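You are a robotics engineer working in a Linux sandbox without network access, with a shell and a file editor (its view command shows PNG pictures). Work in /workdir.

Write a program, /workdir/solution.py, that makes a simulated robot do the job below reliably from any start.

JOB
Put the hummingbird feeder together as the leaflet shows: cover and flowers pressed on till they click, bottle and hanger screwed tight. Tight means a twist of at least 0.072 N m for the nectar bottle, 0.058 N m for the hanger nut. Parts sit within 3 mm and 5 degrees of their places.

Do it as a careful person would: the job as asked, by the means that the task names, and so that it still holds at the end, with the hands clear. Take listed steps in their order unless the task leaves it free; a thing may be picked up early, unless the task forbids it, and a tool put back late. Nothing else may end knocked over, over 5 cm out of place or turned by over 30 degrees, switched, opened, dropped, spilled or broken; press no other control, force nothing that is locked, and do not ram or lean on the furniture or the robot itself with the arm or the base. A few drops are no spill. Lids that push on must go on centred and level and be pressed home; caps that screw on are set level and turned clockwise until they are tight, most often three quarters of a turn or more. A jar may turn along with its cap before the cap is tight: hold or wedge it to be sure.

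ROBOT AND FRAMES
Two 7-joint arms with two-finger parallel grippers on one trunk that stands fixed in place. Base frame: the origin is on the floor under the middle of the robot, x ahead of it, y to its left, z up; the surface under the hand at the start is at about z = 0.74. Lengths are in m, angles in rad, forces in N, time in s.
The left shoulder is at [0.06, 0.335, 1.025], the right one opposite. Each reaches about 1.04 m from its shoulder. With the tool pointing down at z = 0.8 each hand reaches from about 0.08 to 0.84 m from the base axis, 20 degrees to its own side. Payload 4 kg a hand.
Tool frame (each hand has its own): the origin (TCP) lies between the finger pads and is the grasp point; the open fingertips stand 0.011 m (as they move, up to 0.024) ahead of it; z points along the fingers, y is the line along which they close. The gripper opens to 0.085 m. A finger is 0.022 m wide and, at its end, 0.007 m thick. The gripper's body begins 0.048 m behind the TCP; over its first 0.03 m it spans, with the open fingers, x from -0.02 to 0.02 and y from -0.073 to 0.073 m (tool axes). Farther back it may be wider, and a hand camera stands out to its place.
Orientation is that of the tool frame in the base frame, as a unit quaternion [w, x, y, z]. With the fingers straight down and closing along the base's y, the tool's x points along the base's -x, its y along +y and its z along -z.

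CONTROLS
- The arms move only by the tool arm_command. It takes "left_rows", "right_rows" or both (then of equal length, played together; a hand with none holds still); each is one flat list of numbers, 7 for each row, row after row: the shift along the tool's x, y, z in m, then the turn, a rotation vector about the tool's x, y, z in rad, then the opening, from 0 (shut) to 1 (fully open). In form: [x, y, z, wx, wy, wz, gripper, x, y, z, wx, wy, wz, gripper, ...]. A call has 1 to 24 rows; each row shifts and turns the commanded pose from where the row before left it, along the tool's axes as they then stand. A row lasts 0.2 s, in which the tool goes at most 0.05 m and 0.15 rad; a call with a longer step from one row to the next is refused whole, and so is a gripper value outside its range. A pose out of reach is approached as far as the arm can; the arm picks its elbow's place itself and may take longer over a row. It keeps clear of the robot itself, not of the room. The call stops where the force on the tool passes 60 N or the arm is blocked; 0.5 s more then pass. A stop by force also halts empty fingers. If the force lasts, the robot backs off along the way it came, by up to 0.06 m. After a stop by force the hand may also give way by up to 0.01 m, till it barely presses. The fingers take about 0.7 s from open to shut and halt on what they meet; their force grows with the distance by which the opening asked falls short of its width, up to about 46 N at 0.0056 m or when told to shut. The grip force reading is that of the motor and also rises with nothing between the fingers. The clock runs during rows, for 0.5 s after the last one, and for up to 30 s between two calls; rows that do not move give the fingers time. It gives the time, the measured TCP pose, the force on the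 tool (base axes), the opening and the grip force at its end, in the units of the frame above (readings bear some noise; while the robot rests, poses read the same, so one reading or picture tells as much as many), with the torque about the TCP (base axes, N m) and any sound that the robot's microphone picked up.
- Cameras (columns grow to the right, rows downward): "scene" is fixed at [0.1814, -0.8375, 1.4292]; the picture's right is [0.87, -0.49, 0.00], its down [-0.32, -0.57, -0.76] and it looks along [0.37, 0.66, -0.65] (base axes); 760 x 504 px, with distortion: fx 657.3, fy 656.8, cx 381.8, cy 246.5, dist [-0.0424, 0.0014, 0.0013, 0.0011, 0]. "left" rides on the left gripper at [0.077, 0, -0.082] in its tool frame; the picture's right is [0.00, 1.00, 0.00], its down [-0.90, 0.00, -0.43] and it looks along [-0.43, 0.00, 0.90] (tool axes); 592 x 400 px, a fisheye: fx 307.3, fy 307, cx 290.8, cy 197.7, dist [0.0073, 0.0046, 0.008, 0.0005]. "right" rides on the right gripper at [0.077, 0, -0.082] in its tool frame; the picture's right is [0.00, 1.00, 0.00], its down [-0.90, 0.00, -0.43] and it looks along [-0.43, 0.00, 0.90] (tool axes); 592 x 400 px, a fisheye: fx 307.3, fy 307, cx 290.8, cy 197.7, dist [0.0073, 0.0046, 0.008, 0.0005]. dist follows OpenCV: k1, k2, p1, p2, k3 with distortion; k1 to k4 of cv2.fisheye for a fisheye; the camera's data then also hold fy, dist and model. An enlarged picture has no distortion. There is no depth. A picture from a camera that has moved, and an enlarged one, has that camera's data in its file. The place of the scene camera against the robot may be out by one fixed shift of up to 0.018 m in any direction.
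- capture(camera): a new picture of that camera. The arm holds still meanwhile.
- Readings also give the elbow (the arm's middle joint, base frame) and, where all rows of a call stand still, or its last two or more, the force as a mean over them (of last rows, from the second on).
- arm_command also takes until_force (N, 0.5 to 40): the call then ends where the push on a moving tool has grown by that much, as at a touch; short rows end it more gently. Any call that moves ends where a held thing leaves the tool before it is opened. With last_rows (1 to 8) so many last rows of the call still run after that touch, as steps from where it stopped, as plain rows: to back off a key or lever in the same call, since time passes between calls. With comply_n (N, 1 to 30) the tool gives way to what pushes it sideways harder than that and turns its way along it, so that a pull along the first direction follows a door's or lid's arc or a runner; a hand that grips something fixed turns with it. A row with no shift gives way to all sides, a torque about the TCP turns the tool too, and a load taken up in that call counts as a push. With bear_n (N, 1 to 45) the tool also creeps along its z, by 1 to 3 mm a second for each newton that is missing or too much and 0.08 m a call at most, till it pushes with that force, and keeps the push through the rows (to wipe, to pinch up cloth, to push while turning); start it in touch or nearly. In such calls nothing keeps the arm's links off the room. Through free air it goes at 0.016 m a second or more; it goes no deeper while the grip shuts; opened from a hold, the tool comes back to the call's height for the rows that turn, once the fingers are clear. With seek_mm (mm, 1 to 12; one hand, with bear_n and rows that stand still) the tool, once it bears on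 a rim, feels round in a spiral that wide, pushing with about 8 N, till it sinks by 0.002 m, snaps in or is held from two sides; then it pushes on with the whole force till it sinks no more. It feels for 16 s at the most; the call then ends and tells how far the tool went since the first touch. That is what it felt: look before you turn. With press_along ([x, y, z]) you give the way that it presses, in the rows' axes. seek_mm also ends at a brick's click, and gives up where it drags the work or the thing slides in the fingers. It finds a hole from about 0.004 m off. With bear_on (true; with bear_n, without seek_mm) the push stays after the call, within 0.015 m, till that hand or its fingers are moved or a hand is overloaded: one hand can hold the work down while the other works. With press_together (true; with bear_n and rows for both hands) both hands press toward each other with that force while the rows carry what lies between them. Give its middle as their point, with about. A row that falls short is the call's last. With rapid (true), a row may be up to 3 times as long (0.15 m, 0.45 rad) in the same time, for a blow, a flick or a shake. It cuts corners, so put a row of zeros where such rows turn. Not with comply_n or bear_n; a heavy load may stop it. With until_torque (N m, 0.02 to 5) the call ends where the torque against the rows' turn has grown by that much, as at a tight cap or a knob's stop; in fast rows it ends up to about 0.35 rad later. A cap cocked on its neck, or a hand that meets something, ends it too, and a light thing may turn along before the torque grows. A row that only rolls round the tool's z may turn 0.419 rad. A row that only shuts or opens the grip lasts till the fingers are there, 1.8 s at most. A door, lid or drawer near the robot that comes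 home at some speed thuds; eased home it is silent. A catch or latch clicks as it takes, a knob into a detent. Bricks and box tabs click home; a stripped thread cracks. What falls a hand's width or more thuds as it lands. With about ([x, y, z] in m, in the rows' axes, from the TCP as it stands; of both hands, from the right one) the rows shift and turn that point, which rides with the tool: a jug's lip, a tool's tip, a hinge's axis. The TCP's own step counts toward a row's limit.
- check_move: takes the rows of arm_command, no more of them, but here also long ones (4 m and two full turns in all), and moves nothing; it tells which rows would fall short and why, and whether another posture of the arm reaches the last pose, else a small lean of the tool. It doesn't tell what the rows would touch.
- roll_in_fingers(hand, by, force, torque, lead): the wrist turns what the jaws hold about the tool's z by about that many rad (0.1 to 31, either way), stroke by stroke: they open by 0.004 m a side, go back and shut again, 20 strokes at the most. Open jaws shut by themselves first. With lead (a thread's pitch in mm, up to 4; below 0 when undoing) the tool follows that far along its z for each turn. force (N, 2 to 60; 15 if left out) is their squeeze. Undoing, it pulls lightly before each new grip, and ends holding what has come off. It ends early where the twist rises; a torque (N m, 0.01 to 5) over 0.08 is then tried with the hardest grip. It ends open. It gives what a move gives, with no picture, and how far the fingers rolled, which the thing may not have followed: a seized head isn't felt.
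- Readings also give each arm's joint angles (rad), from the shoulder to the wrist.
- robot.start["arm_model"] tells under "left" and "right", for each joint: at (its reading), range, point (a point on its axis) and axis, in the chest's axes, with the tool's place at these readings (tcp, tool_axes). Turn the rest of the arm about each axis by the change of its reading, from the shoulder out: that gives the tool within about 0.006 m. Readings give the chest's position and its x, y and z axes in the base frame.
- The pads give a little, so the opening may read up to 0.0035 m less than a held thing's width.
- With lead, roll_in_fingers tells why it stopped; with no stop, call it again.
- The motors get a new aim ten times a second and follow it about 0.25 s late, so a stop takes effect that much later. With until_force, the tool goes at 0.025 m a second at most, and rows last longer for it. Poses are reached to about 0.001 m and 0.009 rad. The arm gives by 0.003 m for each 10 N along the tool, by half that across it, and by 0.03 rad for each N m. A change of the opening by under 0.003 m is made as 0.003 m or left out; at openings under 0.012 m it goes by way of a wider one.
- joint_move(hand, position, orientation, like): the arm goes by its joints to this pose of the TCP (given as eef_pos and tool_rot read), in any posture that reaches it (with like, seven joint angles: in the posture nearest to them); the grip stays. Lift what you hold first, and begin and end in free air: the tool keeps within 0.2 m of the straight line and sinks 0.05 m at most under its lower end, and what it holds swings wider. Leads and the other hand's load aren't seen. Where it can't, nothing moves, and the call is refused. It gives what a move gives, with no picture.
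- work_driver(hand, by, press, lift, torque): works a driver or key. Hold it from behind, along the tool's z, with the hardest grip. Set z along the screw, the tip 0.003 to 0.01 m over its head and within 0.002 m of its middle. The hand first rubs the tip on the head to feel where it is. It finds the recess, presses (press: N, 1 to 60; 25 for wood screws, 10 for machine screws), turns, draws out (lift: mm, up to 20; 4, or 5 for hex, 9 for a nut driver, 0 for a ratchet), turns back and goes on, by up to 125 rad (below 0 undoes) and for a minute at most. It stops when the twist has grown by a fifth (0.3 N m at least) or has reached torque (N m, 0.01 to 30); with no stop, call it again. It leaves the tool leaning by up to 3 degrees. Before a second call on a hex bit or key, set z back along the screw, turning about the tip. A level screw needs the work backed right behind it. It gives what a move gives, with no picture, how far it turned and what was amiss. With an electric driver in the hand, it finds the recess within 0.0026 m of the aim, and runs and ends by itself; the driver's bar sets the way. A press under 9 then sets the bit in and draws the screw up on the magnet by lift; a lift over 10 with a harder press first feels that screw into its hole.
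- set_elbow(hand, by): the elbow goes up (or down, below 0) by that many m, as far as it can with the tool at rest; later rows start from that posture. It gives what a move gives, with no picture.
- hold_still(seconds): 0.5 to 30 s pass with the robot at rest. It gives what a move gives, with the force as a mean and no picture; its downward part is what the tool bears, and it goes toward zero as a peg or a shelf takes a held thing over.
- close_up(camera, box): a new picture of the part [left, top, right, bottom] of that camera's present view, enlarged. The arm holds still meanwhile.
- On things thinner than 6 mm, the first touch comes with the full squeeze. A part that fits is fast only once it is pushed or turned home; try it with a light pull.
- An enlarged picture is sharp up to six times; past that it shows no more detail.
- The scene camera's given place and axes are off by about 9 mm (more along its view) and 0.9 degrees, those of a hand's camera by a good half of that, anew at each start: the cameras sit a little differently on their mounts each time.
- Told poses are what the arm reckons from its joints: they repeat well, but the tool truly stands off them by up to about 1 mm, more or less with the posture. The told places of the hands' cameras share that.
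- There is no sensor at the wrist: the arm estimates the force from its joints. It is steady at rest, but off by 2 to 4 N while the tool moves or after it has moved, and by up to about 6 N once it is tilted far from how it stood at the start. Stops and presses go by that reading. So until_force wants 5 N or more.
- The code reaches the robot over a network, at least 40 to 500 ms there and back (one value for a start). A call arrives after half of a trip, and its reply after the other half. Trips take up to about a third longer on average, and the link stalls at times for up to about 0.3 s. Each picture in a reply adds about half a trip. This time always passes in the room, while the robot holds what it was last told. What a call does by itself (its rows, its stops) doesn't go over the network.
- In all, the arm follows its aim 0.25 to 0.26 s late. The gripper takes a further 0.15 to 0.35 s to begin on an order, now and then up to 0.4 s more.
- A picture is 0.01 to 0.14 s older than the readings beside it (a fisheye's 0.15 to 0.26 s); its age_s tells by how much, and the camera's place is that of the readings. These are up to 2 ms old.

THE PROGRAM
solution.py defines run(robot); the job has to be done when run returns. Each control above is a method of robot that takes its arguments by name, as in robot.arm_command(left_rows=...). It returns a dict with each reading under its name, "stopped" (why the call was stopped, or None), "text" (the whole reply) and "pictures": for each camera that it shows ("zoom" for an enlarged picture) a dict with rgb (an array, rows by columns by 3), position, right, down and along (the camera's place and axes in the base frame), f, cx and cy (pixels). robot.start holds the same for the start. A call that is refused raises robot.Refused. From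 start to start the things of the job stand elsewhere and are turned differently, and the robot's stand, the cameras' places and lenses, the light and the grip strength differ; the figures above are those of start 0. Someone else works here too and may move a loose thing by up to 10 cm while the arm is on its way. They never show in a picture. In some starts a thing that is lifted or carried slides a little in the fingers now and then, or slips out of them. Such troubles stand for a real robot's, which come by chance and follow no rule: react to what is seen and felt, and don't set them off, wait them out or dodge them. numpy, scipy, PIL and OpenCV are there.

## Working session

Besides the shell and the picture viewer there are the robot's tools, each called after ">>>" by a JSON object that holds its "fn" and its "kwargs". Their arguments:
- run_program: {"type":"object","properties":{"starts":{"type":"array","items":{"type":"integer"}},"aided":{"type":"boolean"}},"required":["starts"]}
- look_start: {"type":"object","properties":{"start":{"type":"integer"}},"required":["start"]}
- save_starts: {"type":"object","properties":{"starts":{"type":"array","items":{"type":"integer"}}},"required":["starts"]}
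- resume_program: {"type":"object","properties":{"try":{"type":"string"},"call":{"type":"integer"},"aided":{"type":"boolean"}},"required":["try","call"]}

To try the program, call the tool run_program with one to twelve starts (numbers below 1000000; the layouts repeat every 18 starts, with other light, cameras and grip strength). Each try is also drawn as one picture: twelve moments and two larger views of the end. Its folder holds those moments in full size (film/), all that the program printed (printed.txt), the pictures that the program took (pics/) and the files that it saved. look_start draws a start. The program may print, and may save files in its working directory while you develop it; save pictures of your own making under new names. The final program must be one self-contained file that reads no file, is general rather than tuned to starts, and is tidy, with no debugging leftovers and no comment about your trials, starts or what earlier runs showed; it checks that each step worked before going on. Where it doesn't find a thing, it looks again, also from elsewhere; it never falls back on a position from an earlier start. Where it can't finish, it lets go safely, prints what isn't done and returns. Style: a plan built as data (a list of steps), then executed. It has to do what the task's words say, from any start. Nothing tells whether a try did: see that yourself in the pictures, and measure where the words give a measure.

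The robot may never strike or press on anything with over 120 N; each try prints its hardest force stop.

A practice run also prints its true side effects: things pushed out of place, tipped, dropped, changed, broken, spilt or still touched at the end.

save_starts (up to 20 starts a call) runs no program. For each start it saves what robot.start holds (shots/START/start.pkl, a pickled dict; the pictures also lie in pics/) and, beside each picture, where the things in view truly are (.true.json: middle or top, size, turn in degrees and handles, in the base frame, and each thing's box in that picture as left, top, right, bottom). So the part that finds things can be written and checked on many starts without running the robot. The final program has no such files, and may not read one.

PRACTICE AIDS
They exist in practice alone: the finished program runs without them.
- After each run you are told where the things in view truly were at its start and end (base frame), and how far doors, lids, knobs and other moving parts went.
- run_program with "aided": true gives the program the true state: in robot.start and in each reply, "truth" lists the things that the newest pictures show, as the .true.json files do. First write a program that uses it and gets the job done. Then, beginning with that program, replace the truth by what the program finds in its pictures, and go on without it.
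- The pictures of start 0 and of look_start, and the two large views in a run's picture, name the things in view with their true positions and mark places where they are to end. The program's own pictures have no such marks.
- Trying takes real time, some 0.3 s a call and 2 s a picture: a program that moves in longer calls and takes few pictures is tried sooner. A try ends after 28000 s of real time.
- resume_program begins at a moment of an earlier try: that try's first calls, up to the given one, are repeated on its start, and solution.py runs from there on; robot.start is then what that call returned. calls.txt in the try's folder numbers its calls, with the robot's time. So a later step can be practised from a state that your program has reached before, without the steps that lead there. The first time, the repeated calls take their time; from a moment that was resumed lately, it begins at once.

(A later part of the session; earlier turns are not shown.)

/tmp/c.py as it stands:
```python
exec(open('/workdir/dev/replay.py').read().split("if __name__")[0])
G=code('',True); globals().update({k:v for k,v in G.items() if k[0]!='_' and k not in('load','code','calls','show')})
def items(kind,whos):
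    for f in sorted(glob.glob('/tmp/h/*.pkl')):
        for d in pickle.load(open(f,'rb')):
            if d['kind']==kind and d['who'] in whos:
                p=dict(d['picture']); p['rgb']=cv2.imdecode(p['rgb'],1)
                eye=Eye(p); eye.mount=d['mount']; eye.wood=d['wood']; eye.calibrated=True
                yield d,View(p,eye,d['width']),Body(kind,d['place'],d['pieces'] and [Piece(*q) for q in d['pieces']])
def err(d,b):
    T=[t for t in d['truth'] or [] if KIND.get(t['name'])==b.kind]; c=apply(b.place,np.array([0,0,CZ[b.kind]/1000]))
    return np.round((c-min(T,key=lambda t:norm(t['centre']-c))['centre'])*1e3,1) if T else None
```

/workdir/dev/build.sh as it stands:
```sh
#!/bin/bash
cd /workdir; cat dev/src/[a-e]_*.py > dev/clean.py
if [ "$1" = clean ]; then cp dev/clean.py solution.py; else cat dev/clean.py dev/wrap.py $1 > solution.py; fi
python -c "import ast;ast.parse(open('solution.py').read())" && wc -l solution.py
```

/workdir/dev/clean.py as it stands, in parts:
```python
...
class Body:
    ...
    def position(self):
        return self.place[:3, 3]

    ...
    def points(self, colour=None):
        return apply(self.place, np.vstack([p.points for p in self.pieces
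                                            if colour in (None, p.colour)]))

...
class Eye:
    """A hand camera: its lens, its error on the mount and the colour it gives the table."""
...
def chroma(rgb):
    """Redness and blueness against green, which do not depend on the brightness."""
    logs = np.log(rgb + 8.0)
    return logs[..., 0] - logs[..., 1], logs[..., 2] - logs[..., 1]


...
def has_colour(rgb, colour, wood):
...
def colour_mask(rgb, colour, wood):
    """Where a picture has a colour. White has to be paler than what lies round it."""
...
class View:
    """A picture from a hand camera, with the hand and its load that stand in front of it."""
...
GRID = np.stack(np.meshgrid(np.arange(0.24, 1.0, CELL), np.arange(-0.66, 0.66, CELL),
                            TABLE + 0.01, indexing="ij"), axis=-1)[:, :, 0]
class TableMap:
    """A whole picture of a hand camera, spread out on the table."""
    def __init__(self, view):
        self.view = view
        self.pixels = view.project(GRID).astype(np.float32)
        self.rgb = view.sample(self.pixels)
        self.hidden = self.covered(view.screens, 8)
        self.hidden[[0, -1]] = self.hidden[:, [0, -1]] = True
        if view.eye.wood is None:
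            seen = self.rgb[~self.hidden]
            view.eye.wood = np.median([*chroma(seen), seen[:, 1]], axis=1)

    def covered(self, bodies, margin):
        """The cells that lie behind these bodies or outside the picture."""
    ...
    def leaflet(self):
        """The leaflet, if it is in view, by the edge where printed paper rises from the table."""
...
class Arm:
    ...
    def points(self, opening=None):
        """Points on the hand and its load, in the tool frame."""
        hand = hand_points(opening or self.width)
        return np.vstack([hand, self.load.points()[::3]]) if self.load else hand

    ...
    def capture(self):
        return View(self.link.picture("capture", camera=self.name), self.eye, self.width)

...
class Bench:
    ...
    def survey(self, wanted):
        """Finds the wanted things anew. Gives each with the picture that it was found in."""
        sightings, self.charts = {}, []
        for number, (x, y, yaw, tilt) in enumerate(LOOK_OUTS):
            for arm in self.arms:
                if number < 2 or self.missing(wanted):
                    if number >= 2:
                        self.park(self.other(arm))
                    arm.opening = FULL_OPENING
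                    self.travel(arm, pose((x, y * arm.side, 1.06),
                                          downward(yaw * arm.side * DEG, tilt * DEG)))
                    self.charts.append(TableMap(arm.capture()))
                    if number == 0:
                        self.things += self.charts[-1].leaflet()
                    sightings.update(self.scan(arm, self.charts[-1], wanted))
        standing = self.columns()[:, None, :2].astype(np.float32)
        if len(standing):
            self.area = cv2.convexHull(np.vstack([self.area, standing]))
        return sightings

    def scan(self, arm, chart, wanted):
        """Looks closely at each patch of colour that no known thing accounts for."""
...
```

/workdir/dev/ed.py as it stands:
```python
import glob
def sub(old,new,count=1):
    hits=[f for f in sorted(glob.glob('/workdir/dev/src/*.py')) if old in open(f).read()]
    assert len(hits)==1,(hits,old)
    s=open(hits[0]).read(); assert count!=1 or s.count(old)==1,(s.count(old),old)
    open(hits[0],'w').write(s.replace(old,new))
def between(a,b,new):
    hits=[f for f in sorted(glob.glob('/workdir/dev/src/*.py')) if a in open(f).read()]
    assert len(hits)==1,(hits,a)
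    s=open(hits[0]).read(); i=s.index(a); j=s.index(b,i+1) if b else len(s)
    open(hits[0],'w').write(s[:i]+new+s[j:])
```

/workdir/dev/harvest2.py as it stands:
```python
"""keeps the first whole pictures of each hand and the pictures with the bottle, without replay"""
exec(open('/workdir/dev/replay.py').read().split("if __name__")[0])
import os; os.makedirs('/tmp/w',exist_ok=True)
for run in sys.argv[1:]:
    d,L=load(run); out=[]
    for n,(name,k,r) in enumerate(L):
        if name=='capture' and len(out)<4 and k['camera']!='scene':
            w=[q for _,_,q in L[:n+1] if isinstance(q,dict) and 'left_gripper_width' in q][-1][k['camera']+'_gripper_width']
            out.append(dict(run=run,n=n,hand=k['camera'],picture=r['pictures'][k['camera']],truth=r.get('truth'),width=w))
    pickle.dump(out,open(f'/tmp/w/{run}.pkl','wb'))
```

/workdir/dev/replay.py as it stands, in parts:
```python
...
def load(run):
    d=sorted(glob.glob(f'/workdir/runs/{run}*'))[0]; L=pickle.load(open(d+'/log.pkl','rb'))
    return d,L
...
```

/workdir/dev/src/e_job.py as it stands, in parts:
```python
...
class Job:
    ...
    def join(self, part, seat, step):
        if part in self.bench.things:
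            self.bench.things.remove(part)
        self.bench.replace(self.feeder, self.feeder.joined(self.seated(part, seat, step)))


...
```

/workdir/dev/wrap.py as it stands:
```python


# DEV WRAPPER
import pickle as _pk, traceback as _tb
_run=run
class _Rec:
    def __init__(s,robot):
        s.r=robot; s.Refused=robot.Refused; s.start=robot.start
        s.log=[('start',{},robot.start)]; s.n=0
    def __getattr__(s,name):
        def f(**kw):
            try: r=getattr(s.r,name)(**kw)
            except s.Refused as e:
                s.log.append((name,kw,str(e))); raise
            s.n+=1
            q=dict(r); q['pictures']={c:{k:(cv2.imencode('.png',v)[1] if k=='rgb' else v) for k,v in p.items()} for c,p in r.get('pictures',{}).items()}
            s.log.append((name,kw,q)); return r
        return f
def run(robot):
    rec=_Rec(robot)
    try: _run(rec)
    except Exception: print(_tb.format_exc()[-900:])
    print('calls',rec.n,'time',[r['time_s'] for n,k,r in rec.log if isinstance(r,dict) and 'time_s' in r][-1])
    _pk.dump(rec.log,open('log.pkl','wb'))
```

```bash
cat /tmp/bash_jobs.1000/843afee7a233/stdout | cut -c1-130; cat /tmp/bash_jobs.1000/843afee7a233/stderr | tail -5
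```

```text
search 272 280 holder [ 0.5048 -0.2208  0.75  ] 0.04 -> None
search 280 290 holder [0.8145 0.1518 0.75  ] 0.04 -> None
search 290 300 holder [ 0.2886 -0.2765  0.75  ] 0.04 -> None
>>> [479] seal: the seal is not seen in the fingers as it was taken
search 639 647 holder [ 0.5858 -0.2468  0.75  ] 0.04 -> None
search 647 655 holder [ 0.5049 -0.2091  0.75  ] 0.04 -> None
search 655 663 holder [ 0.2886 -0.2624  0.75  ] 0.04 -> None
>>> [853] nut: the nut does not go in
search 997 1005 holder [ 0.5648 -0.3148  0.75  ] 0.04 -> None
search 1005 1013 holder [ 0.2884 -0.2622  0.75  ] 0.04 -> None
search 1013 1023 holder [0.8288 0.1564 0.75  ] 0.04 -> None
>>> [1033] nut: the fingers missed the nut
search 1178 1187 nut [ 0.5752 -0.1783  0.9355] 0.075 -> (array([ 0.5756, -0.1785,  0.9509]), 9)
search 1187 1195 holder [ 0.5557 -0.3121  0.75  ] 0.04 -> None
search 1195 1203 holder [ 0.4775 -0.294   0.75  ] 0.04 -> None
search 1203 1211 holder [ 0.2897 -0.266   0.75  ] 0.04 -> None
>>> [1223] nut: the feeder is no longer where it was
search 1396 1404 holder [ 0.5513 -0.327   0.75  ] 0.04 -> None
search 1404 1412 holder [ 0.2891 -0.2636  0.75  ] 0.04 -> None
search 1412 1420 holder [ 0.4731 -0.2938  0.75  ] 0.04 -> None
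>>> [1428] nut: the fingers missed the nut
search 1572 1580 holder [ 0.5524 -0.329   0.75  ] 0.04 -> None
search 1580 1588 holder [ 0.6589 -0.3507  0.75  ] 0.04 -> None
search 1588 1596 holder [ 0.2888 -0.267   0.75  ] 0.04 -> None
>>> [1603] nut: the fingers met something on their way to the nut
search 1757 1765 holder [ 0.5516 -0.3282  0.75  ] 0.04 -> None
search 1765 1773 holder [ 0.6575 -0.345   0.75  ] 0.04 -> None
search 1773 1781 holder [ 0.2885 -0.2612  0.75  ] 0.04 -> None
>>> [1789] nut: the fingers missed the nut
search 1937 1945 holder [ 0.5494 -0.3257  0.75  ] 0.04 -> None
search 1945 1953 holder [ 0.2895 -0.2644  0.75  ] 0.04 -> None
search 1953 1963 holder [0.8275 0.1623 0.75  ] 0.04 -> None
>>> [1973] nut: the fingers missed the nut
search 2127 2136 nut [ 0.5549 -0.1452  0.9355] 0.075 -> None
search 2136 2144 nut [ 0.597 -0.101  0.75 ] 0.04 -> None
search 2144 2152 nut [ 0.5079 -0.104   0.75  ] 0.04 -> None
search 2152 2160 nut [ 0.3223 -0.0615  0.75  ] 0.04 -> None
search 2160 2168 holder [ 0.5485 -0.326   0.75  ] 0.04 -> None
search 2168 2176 holder [ 0.2891 -0.2668  0.75  ] 0.04 -> None
search 2176 2186 holder [0.8274 0.1608 0.75  ] 0.04 -> None
>>> [2186] nut: no nut is to be seen
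>>> [2190] Not done: nut
1029 locate nut [ 0.471 -0.326  0.74 ] tilt 0.0 moved [-0.9 -0.6  0. ] fit 79/42 
1029 locate nut [ 0.485 -0.327  0.741] tilt 1.2 moved [-0.6 -1.2  1. ] fit 39/67 
1029 locate nut [ 0.483 -0.326  0.74 ] tilt 2.9 moved [-2.1 -0.2  0. ] fit 42/59 
1043 find_feeder basin [ 0.575 -0.178  0.74 ] tilt 0.0 moved [-0.1  0.7  0. ] fit 1047/639 
1043 find_feeder basin [ 0.575 -0.178  0.74 ] tilt 0.0 moved [-0.1  0.7  0. ] fit 1044/648 
1215 locate nut [ 0.577 -0.18   0.947] tilt 11.5 moved [ 1.1 -1.7 -4.2] fit 74/29 
1223 measure nut [ 0.585 -0.197  0.969] tilt 0.5 moved [-1.3 -0.9 -0.1] fit 24/17 
1223 measure nut [ 0.585 -0.197  0.969] tilt 0.7 moved [-1.3 -0.9  0. ] fit 25/15 
1238 find_feeder basin [ 0.565 -0.09   0.74 ] tilt 0.0 moved [3.5 3.1 0. ] fit 55/1229 
1238 find_feeder basin [ 0.574 -0.178  0.74 ] tilt 0.0 moved [-1.7 -0.   0. ] fit 69/1661 
1242 find_feeder basin [ 0.555 -0.145  0.74 ] tilt 0.0 moved [-2.6  1.3 -0. ] fit 716/1632 
1242 find_feeder basin [ 0.574 -0.176  0.74 ] tilt 0.0 moved [-1.   2.5  0. ] fit 106/2318 
1424 locate nut [ 0.488 -0.33   0.74 ] tilt 0.0 moved [ 0.2 -0.2 -0. ] fit 73/27 
1424 locate nut [ 0.493 -0.346  0.754] tilt 108.7 moved [-1.1 -1.2 -0. ] fit 93/74 
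1424 locate nut [ 0.495 -0.331  0.754] tilt 108.7 moved [ 0.4 -1.1 -0. ] fit 95/73 
1424 locate nut [ 0.493 -0.336  0.754] tilt 108.8 moved [-0.2 -0.1  0. ] fit 78/90 
1424 locate nut [ 0.487 -0.331  0.74 ] tilt 0.7 moved [ 2.7 -1.8 -0.2] fit 72/35 
1424 locate nut [ 0.487 -0.331  0.74 ] tilt 0.7 moved [ 2.7 -1.9  0. ] fit 74/35 
1438 find_feeder basin [ 0.548 -0.078  0.74 ] tilt 0.0 moved [-1.9  1.  -0. ] fit 31/1343 
1438 find_feeder basin [ 0.555 -0.145  0.74 ] tilt 0.0 moved [-0.2 -0.4  0. ] fit 580/1172 
1600 locate nut [ 0.518 -0.376  0.74 ] tilt 0.0 moved [ 0.4 -0.1  0. ] fit 44/71 
1600 locate nut [ 0.486 -0.366  0.754] tilt 108.9 moved [-0.   1.8  0. ] fit 83/74 
1600 locate nut [ 0.505 -0.323  0.754] tilt 108.8 moved [-1.8  2.1  0. ] fit 77/80 
1600 locate nut [ 0.493 -0.378  0.754] tilt 108.8 moved [-0.3 -1.4  0. ] fit 70/105 
1600 locate nut [ 0.489 -0.377  0.754] tilt 108.8 moved [-0.1 -1.4 -0. ] fit 83/101 
1600 locate nut [ 0.518 -0.378  0.753] tilt 108.6 moved [ 0.4  0.1 -1.2] fit 93/89 
1600 locate nut [ 0.518 -0.378  0.754] tilt 108.6 moved [ 0.3  0.9 -0.1] fit 91/92 
1613 find_feeder basin [ 0.55  -0.087  0.74 ] tilt 0.0 moved [ 1.2 -2.   0. ] fit 43/1380 
1613 find_feeder basin [ 0.555 -0.145  0.74 ] tilt 0.0 moved [ 0.3 -0.2 -0. ] fit 574/1195 
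1785 locate nut [ 0.512 -0.372  0.74 ] tilt 0.0 moved [-0.9 -0.  -0. ] fit 63/46 
1785 locate nut [ 0.515 -0.365  0.754] tilt 108.8 moved [-1.9  0.1 -0. ] fit 57/112 
1785 locate nut [ 0.514 -0.381  0.754] tilt 108.8 moved [-0.2 -0.1 -0. ] fit 119/62 
1785 locate nut [ 0.52  -0.37   0.754] tilt 108.8 moved [-0.1  0.6 -0. ] fit 91/72 
1785 locate nut [ 0.506 -0.37   0.754] tilt 108.8 moved [ 0.3  0.8 -0. ] fit 59/119 
1785 locate nut [ 0.516 -0.371  0.742] tilt 0.9 moved [-0.6 -0.   2.3] fit 60/47 
1785 locate nut [ 0.515 -0.372  0.74 ] tilt 1.3 moved [-1.1 -0.6  0. ] fit 63/45 
1799 find_feeder basin [ 0.547 -0.089  0.74 ] tilt 0.0 moved [ 0.3 -4.1  0. ] fit 49/1385 
1799 find_feeder basin [ 0.555 -0.145  0.74 ] tilt 0.0 moved [-0.3  0.4 -0. ] fit 561/1166 
1969 locate nut [ 0.483 -0.33   0.74 ] tilt 0.0 moved [ 2.3 -0.4 -0. ] fit 57/42 
1969 locate nut [ 0.495 -0.341  0.754] tilt 108.8 moved [-0.3  0.5 -0. ] fit 58/109 
1969 locate nut [ 0.489 -0.326  0.754] tilt 108.8 moved [-1.2  1.1  0. ] fit 64/109 
1969 locate nut [ 0.485 -0.332  0.754] tilt 108.8 moved [-0.8  0.9  0. ] fit 106/57 
1969 locate nut [ 0.485 -0.332  0.739] tilt 0.5 moved [ 0.6 -0.6 -0.8] fit 62/45 
1969 locate nut [ 0.485 -0.332  0.74 ] tilt 1.0 moved [ 0.7 -0.9  0. ] fit 62/45 
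1983 find_feeder basin [ 0.546 -0.079  0.74 ] tilt 0.0 moved [-3.7  0.7  0. ] fit 51/1328 
1983 find_feeder basin [ 0.555 -0.145  0.74 ] tilt 0.0 moved [ 0.1 -0.2 -0. ] fit 580/1201 
1005 search holder [ 0.563 -0.28   0.87 ] tilt 62.7 moved [ 5.5 -0.   4.3] fit 176/622 
1005 search holder [ 0.564 -0.264  0.878] tilt 117.2 moved [5.3 0.3 3.7] fit 177/628 
1013 search holder [ 0.319 -0.241  0.833] tilt 141.7 moved [ 0.9  3.8 -1.2] fit 230/788 
1013 search holder [ 0.308 -0.243  0.819] tilt 38.8 moved [ 0.6  2.6 -0.3] fit 220/785 
1023 search holder [0.8   0.133 0.855] tilt 132.8 moved [ 0.4 -0.1 -0.5] fit 379/574 
1023 search holder [0.828 0.134 0.771] tilt 38.9 moved [-0.1  1.1  0.5] fit 373/640 
hint 1005 search holder [ 0.549 -0.286  0.866] tilt 119.7 moved [ 1.2 -0.1 -1.1] fit 99/764 
```

View /tmp/m.png

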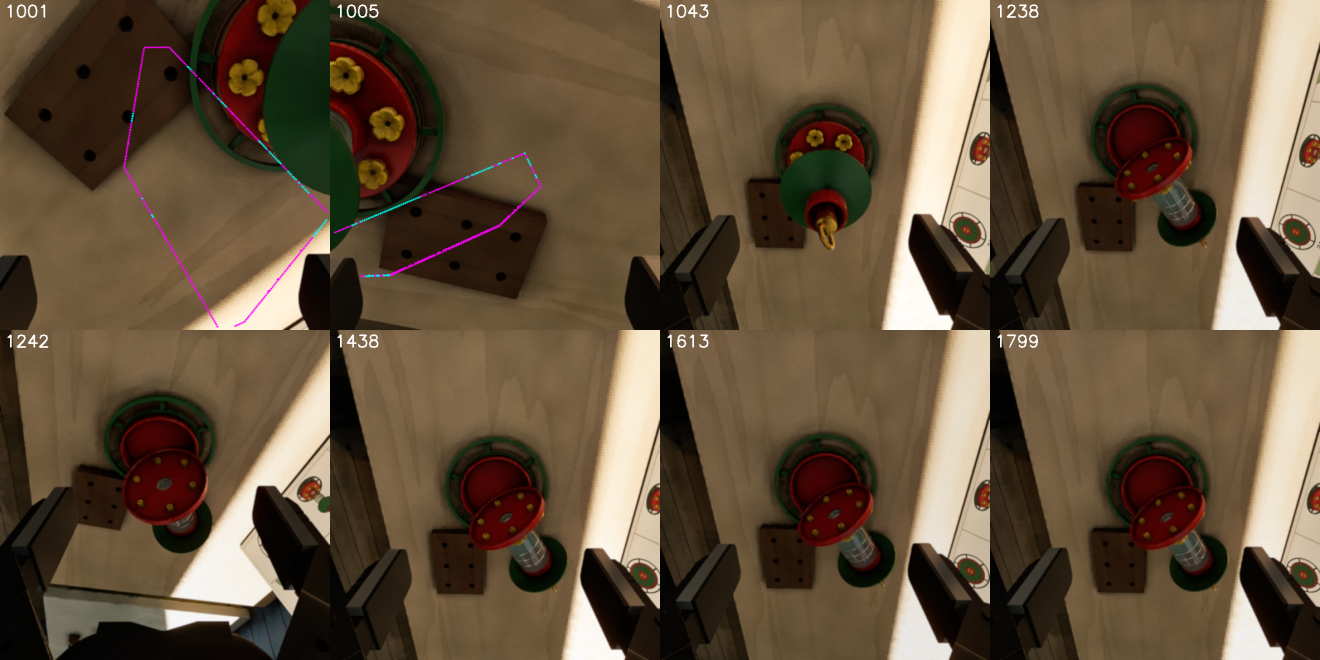

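```bash
cd /workdir; python dev/harvest2.py 039_start108 039_start109 039_start110 039_start111 039_start112 039_start113; cat > /tmp/a.py <<'E'
exec(open('/tmp/c.py').read())
ims=[]
for f in sorted(glob.glob('/tmp/w/*.pkl')):
    D=pickle.load(open(f,'rb')); eyes={}; s=D[0]['run'][4:]+' '
    for d in D:
        p=dict(d['picture']); p['rgb']=cv2.imdecode(p['rgb'],1)
        eye=eyes.setdefault(d['hand'],Eye(p)); ch=TableMap(View(p,eye,d['width']))
        if d['hand']=='right':
            near=~ch.hidden&(GRID[...,0]>0.45)&(GRID[...,0]<0.7); x=ch.rgb[near]
            s+=f" | ref {np.round(eye.wood,2)} here {np.round(np.median([*chroma(x),x[:,1]],axis=1),2)}" if d is D[3] else ''
        if '112' in f or 'start7' in f:
            if d['hand']=='right':
                m=ch.rgb.astype(np.uint8).copy(); ims.append(m[::-1,::-1].copy())
                m[has_colour(ch.rgb,'brown',eye.wood)]=(0,0,255); m[has_colour(ch.rgb,'yellow',eye.wood)]=(255,0,255); ims.append(m[::-1,::-1].copy())
    print(s)
M=np.vstack([np.hstack(ims[i:i+2]) for i in range(0,8,2)]); cv2.imwrite('/tmp/m.png',cv2.resize(M,None,fx=.7,fy=.7,interpolation=cv2.INTER_AREA)[...,::-1])
E
python /tmp/a.py
```

```text
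start2  | ref [  0.16  -0.23 148.72] here [  0.17  -0.25 151.71]
start0  | ref [  0.1   -0.26 187.12] here [  0.11  -0.28 167.59]
start1  | ref [  0.18  -0.28 140.61] here [  0.17  -0.28 151.57]
start10  | ref [  0.12  -0.26 146.87] here [  0.12  -0.27 160.25]
start5  | ref [  0.15  -0.27 183.33] here [  0.16  -0.28 185.18]
start6  | ref [  0.14  -0.27 152.67] here [  0.13  -0.27 158.15]
start3  | ref [  0.13  -0.31 159.94] here [  0.14  -0.32 146.87]
start4  | ref [  0.14  -0.25 148.49] here [  0.13  -0.25 155.89]
start8  | ref [  0.18  -0.34 158.6 ] here [  0.19  -0.36 163.87]
start9  | ref [  0.12  -0.26 165.66] here [  0.12  -0.26 173.13]
start11  | ref [  0.07  -0.24 187.37] here [  0.08  -0.24 188.07]
start12  | ref [  0.09  -0.2  151.97] here [  0.13  -0.25 142.13]
start13  | ref [  0.08  -0.19 173.52] here [  0.09  -0.2  176.47]
start7  | ref [  0.13  -0.28 149.21] here [  0.2   -0.38 135.71]
start14  | ref [  0.07  -0.2  197.74] here [  0.09  -0.25 173.57]
start15  | ref [  0.15  -0.27 149.84] here [  0.15  -0.28 151.47]
start16  | ref [  0.13  -0.25 139.7 ] here [  0.14  -0.25 157.56]
start17  | ref [  0.15  -0.27 204.18] here [  0.14  -0.26 183.65]
start108  | ref [  0.1   -0.15 181.63] here [  0.19  -0.28 119.24]
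start109  | ref [  0.18  -0.3  155.53] here [  0.16  -0.3  166.59]
start110  | ref [  0.18  -0.27 151.87] here [  0.18  -0.28 157.27]
start111  | ref [  0.13  -0.25 154.91] here [  0.14  -0.26 143.71]
start112  | ref [  0.07  -0.14 199.45] here [  0.18  -0.33 118.37]
start113  | ref [  0.12  -0.23 166.99] here [  0.12  -0.24 154.88]
```

View /tmp/m.png

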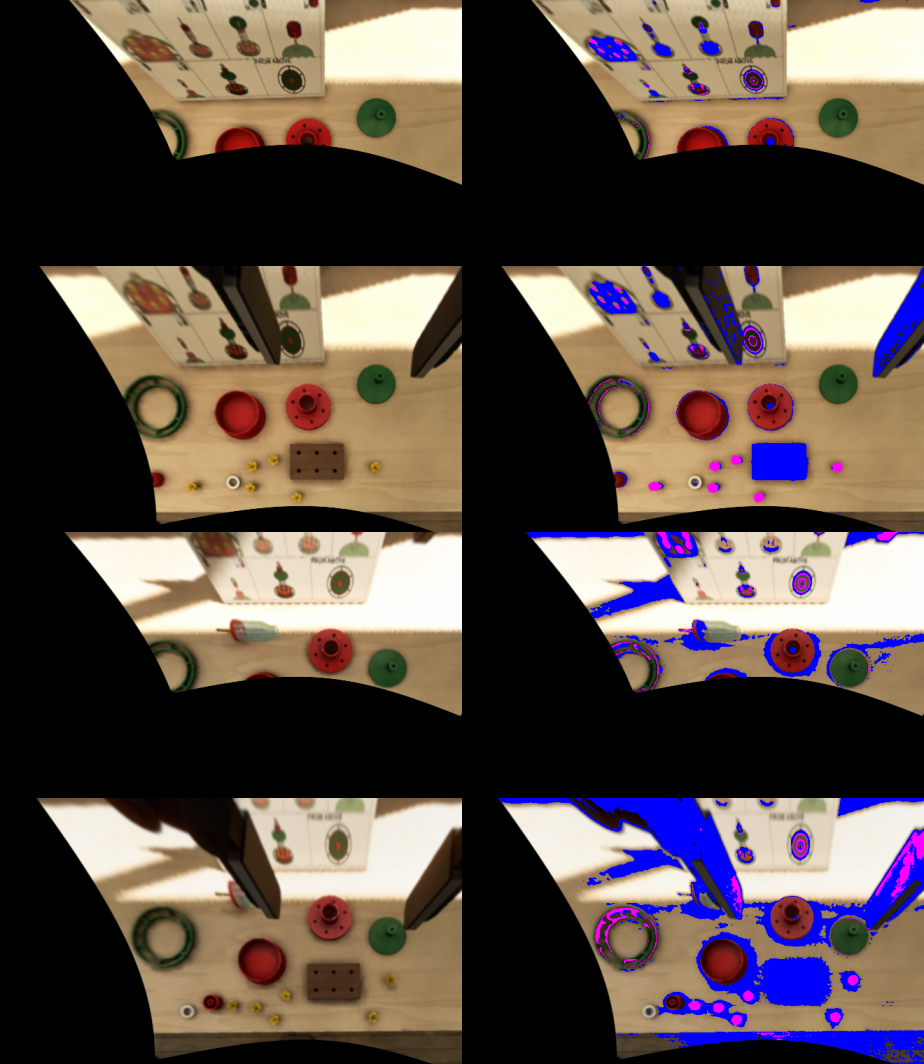

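```bash
cd /workdir; cat > /tmp/e.py <<'E'
exec(open('/workdir/dev/ed.py').read())
sub('''        if view.eye.wood is None:
            seen = self.rgb[~self.hidden]
            view.eye.wood = np.median([*chroma(seen), seen[:, 1]], axis=1)

''','''
    def wood(self):
        """The table's redness, blueness and brightness, leaving out what the sun bleaches."""
        seen = self.rgb[~self.hidden & (abs(GRID[..., 0] - 0.58) < 0.15)]
        red, blue = chroma(seen)
        warm = red - blue >= min(0.22, np.percentile(red - blue, 70))
        return np.median([red[warm], blue[warm], seen[warm, 1]], axis=1)

''')
sub('''                    self.charts.append(TableMap(arm.capture()))
                    if number == 0:
                        self.things += self.charts[-1].leaflet()
                    sightings.update(self.scan(arm, self.charts[-1], wanted))''','''                    chart = TableMap(arm.capture())
                    self.charts.append(chart)
                    if number < 2:
                        arm.eye.wood = chart.wood()
                    if number == 0:
                        self.things += chart.leaflet()
                    sightings.update(self.scan(arm, chart, wanted))''')
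E
python /tmp/e.py; dev/build.sh; cat > /tmp/a.py <<'E'
exec(open('/tmp/c.py').read())
ims=[]
for f in sorted(glob.glob('/tmp/w/*.pkl')):
    D=pickle.load(open(f,'rb')); eyes={}; s=D[0]['run'][4:]+' '; W={}
    for n,d in enumerate(D):
        p=dict(d['picture']); p['rgb']=cv2.imdecode(p['rgb'],1)
        eye=eyes.setdefault(d['hand'],Eye(p)); ch=TableMap(View(p,eye,d['width'])); eye.wood=ch.wood(); W.setdefault(d['hand'],[]).append(eye.wood)
        if n<2: s+=' '.join(f"L{lf.position[0]:.2f},w{np.ptp(lf.points()[:,1]):.2f} " for lf in ch.leaflet()) or 'NONE '
        if ('112' in f or '108' in f) and d['hand']=='right':
                m=ch.rgb.astype(np.uint8).copy(); ims.append(m[::-1,::-1].copy())
                for c,v in (('brown',(0,0,255)),('yellow',(255,0,255)),('white',(0,255,255)),('green',(0,255,0))): m[colour_mask(ch.rgb,c,eye.wood)]=v
                ims.append(m[::-1,::-1].copy())
    print(s,*[f"| {w[0][0]:.2f} {w[0][1]:.2f} {w[0][2]:.0f} > {w[1][0]:.2f} {w[1][1]:.2f} {w[1][2]:.0f}" for w in W.values()])
M=np.vstack([np.hstack(ims[i:i+2]) for i in range(0,8,2)]); cv2.imwrite('/tmp/m.png',cv2.resize(M,None,fx=.7,fy=.7,interpolation=cv2.INTER_AREA)[...,::-1])
E
python /tmp/a.py
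```

```text
1899 solution.py
start2 L0.74,w0.43 L0.74,w0.43  | 0.16 -0.24 156 > 0.17 -0.25 161 | 0.17 -0.24 152 > 0.17 -0.25 153
start0 L0.71,w0.30 L0.73,w0.43  | 0.16 -0.28 170 > 0.16 -0.28 162 | 0.11 -0.27 190 > 0.12 -0.28 168
start1 L0.86,w0.39 L0.85,w0.44  | 0.14 -0.26 142 > 0.14 -0.26 143 | 0.17 -0.27 147 > 0.17 -0.28 152
start10 L0.84,w0.46 L0.83,w0.41  | 0.14 -0.26 177 > 0.14 -0.26 166 | 0.11 -0.25 156 > 0.12 -0.27 162
start5 L0.77,w0.45 L0.77,w0.43  | 0.12 -0.24 160 > 0.12 -0.24 146 | 0.15 -0.28 188 > 0.16 -0.28 186
start6 L0.83,w0.45 L0.83,w0.46  | 0.15 -0.27 173 > 0.15 -0.27 159 | 0.13 -0.26 166 > 0.13 -0.27 159
start3 L0.83,w0.43 L0.82,w0.41  | 0.16 -0.31 165 > 0.16 -0.31 160 | 0.13 -0.31 168 > 0.14 -0.32 150
start4 L0.83,w0.32 L0.82,w0.42  | 0.11 -0.24 154 > 0.11 -0.23 147 | 0.13 -0.24 159 > 0.13 -0.25 156
start8 L0.87,w0.42 L0.85,w0.40  | 0.15 -0.32 168 > 0.15 -0.32 165 | 0.19 -0.35 158 > 0.19 -0.35 164
start9 L0.75,w0.29 L0.73,w0.44  | 0.10 -0.25 186 > 0.10 -0.25 181 | 0.12 -0.26 170 > 0.12 -0.26 174
start11 L0.68,w0.42 L0.68,w0.42  | 0.11 -0.28 195 > 0.12 -0.28 196 | 0.07 -0.25 196 > 0.08 -0.24 188
start12 L0.74,w0.24 L0.77,w0.45  | 0.06 -0.21 148 > 0.06 -0.21 161 | 0.13 -0.25 143 > 0.13 -0.25 144
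start13 L0.85,w0.44 L0.85,w0.44  | 0.14 -0.19 185 > 0.13 -0.19 175 | 0.08 -0.19 177 > 0.09 -0.20 177
start7 L0.73,w0.39 L0.72,w0.43  | 0.20 -0.37 137 > 0.20 -0.36 128 | 0.20 -0.38 134 > 0.20 -0.38 136
start14 L0.84,w0.41 L0.83,w0.42  | 0.13 -0.26 191 > 0.14 -0.26 180 | 0.08 -0.23 189 > 0.09 -0.25 175
start15 L0.85,w0.45 L0.82,w0.36  | 0.19 -0.29 165 > 0.20 -0.30 167 | 0.15 -0.27 160 > 0.15 -0.28 155
start16 L0.74,w0.40 L0.73,w0.45  | 0.10 -0.22 175 > 0.11 -0.22 175 | 0.13 -0.25 145 > 0.14 -0.25 159
start17 L0.79,w0.36 L0.78,w0.44  | 0.12 -0.28 186 > 0.12 -0.27 186 | 0.14 -0.26 213 > 0.14 -0.27 183
start108 NONE L0.73,w0.43  | 0.16 -0.27 124 > 0.17 -0.27 120 | 0.15 -0.21 141 > 0.20 -0.28 119
start109 L0.87,w0.39 L0.84,w0.43  | 0.16 -0.29 146 > 0.16 -0.29 137 | 0.16 -0.28 165 > 0.16 -0.29 168
start110 L0.74,w0.41 L0.75,w0.45  | 0.12 -0.23 151 > 0.12 -0.22 157 | 0.18 -0.28 155 > 0.18 -0.28 158
start111 L0.82,w0.43 L0.81,w0.42  | 0.11 -0.23 143 > 0.11 -0.23 152 | 0.13 -0.25 166 > 0.14 -0.26 148
start112 NONE L0.72,w0.28  | 0.18 -0.32 123 > 0.18 -0.31 128 | 0.19 -0.33 126 > 0.18 -0.33 121
start113 L0.78,w0.44 L0.77,w0.42  | 0.12 -0.25 175 > 0.12 -0.25 170 | 0.12 -0.24 173 > 0.12 -0.24 156
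```

View /tmp/m.png

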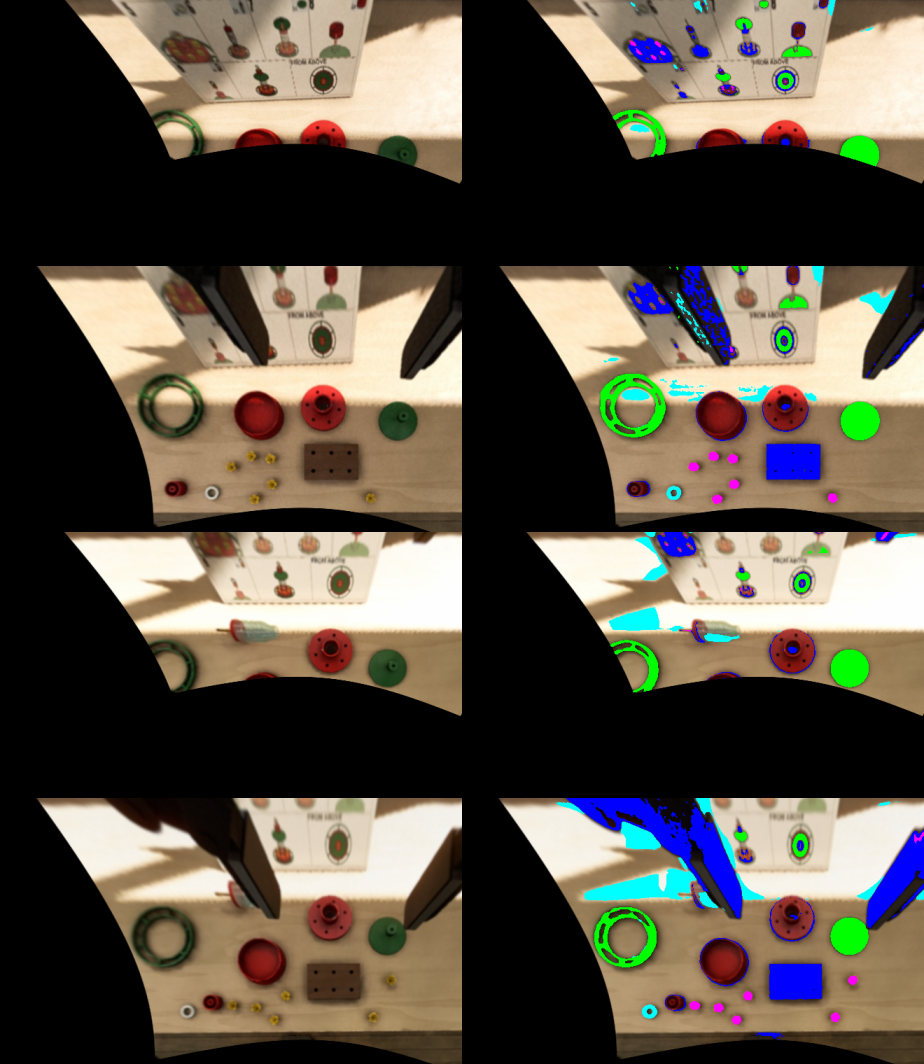

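```bash
cd /workdir; ls; ls dev dev/src; wc -l dev/src/*; cat dev/build.sh; cat dev/ed.py
```

```text
dev
pics
runs
shots
solution.py
start0
dev:
base0.py
build.sh
cal0.py
clean.py
ed.py
h3.py
harvest.py
harvest2.py
hough.py
hough2.py
inject.py
lay.py
mont.py
off.py
replay.py
scat.py
shapefit.py
showlog.py
src
state.py
strokes.py
v0.py
wrap.py

dev/src:
a_head.py
b_vision.py
c_arm.py
d_bench.py
e_job.py
  360 dev/src/a_head.py
  451 dev/src/b_vision.py
  269 dev/src/c_arm.py
  463 dev/src/d_bench.py
  332 dev/src/e_job.py
 1875 total
#!/bin/bash
cd /workdir; cat dev/src/[a-e]_*.py > dev/clean.py
if [ "$1" = clean ]; then cp dev/clean.py solution.py; else cat dev/clean.py dev/wrap.py $1 > solution.py; fi
python -c "import ast;ast.parse(open('solution.py').read())" && wc -l solution.py
import glob
def sub(old,new,count=1):
    hits=[f for f in sorted(glob.glob('/workdir/dev/src/*.py')) if old in open(f).read()]
    assert len(hits)==1,(hits,old)
    s=open(hits[0]).read(); assert count!=1 or s.count(old)==1,(s.count(old),old)
    open(hits[0],'w').write(s.replace(old,new))
def between(a,b,new):
    hits=[f for f in sorted(glob.glob('/workdir/dev/src/*.py')) if a in open(f).read()]
    assert len(hits)==1,(hits,a)
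    s=open(hits[0]).read(); i=s.index(a); j=s.index(b,i+1) if b else len(s)
    open(hits[0],'w').write(s[:i]+new+s[j:])
```

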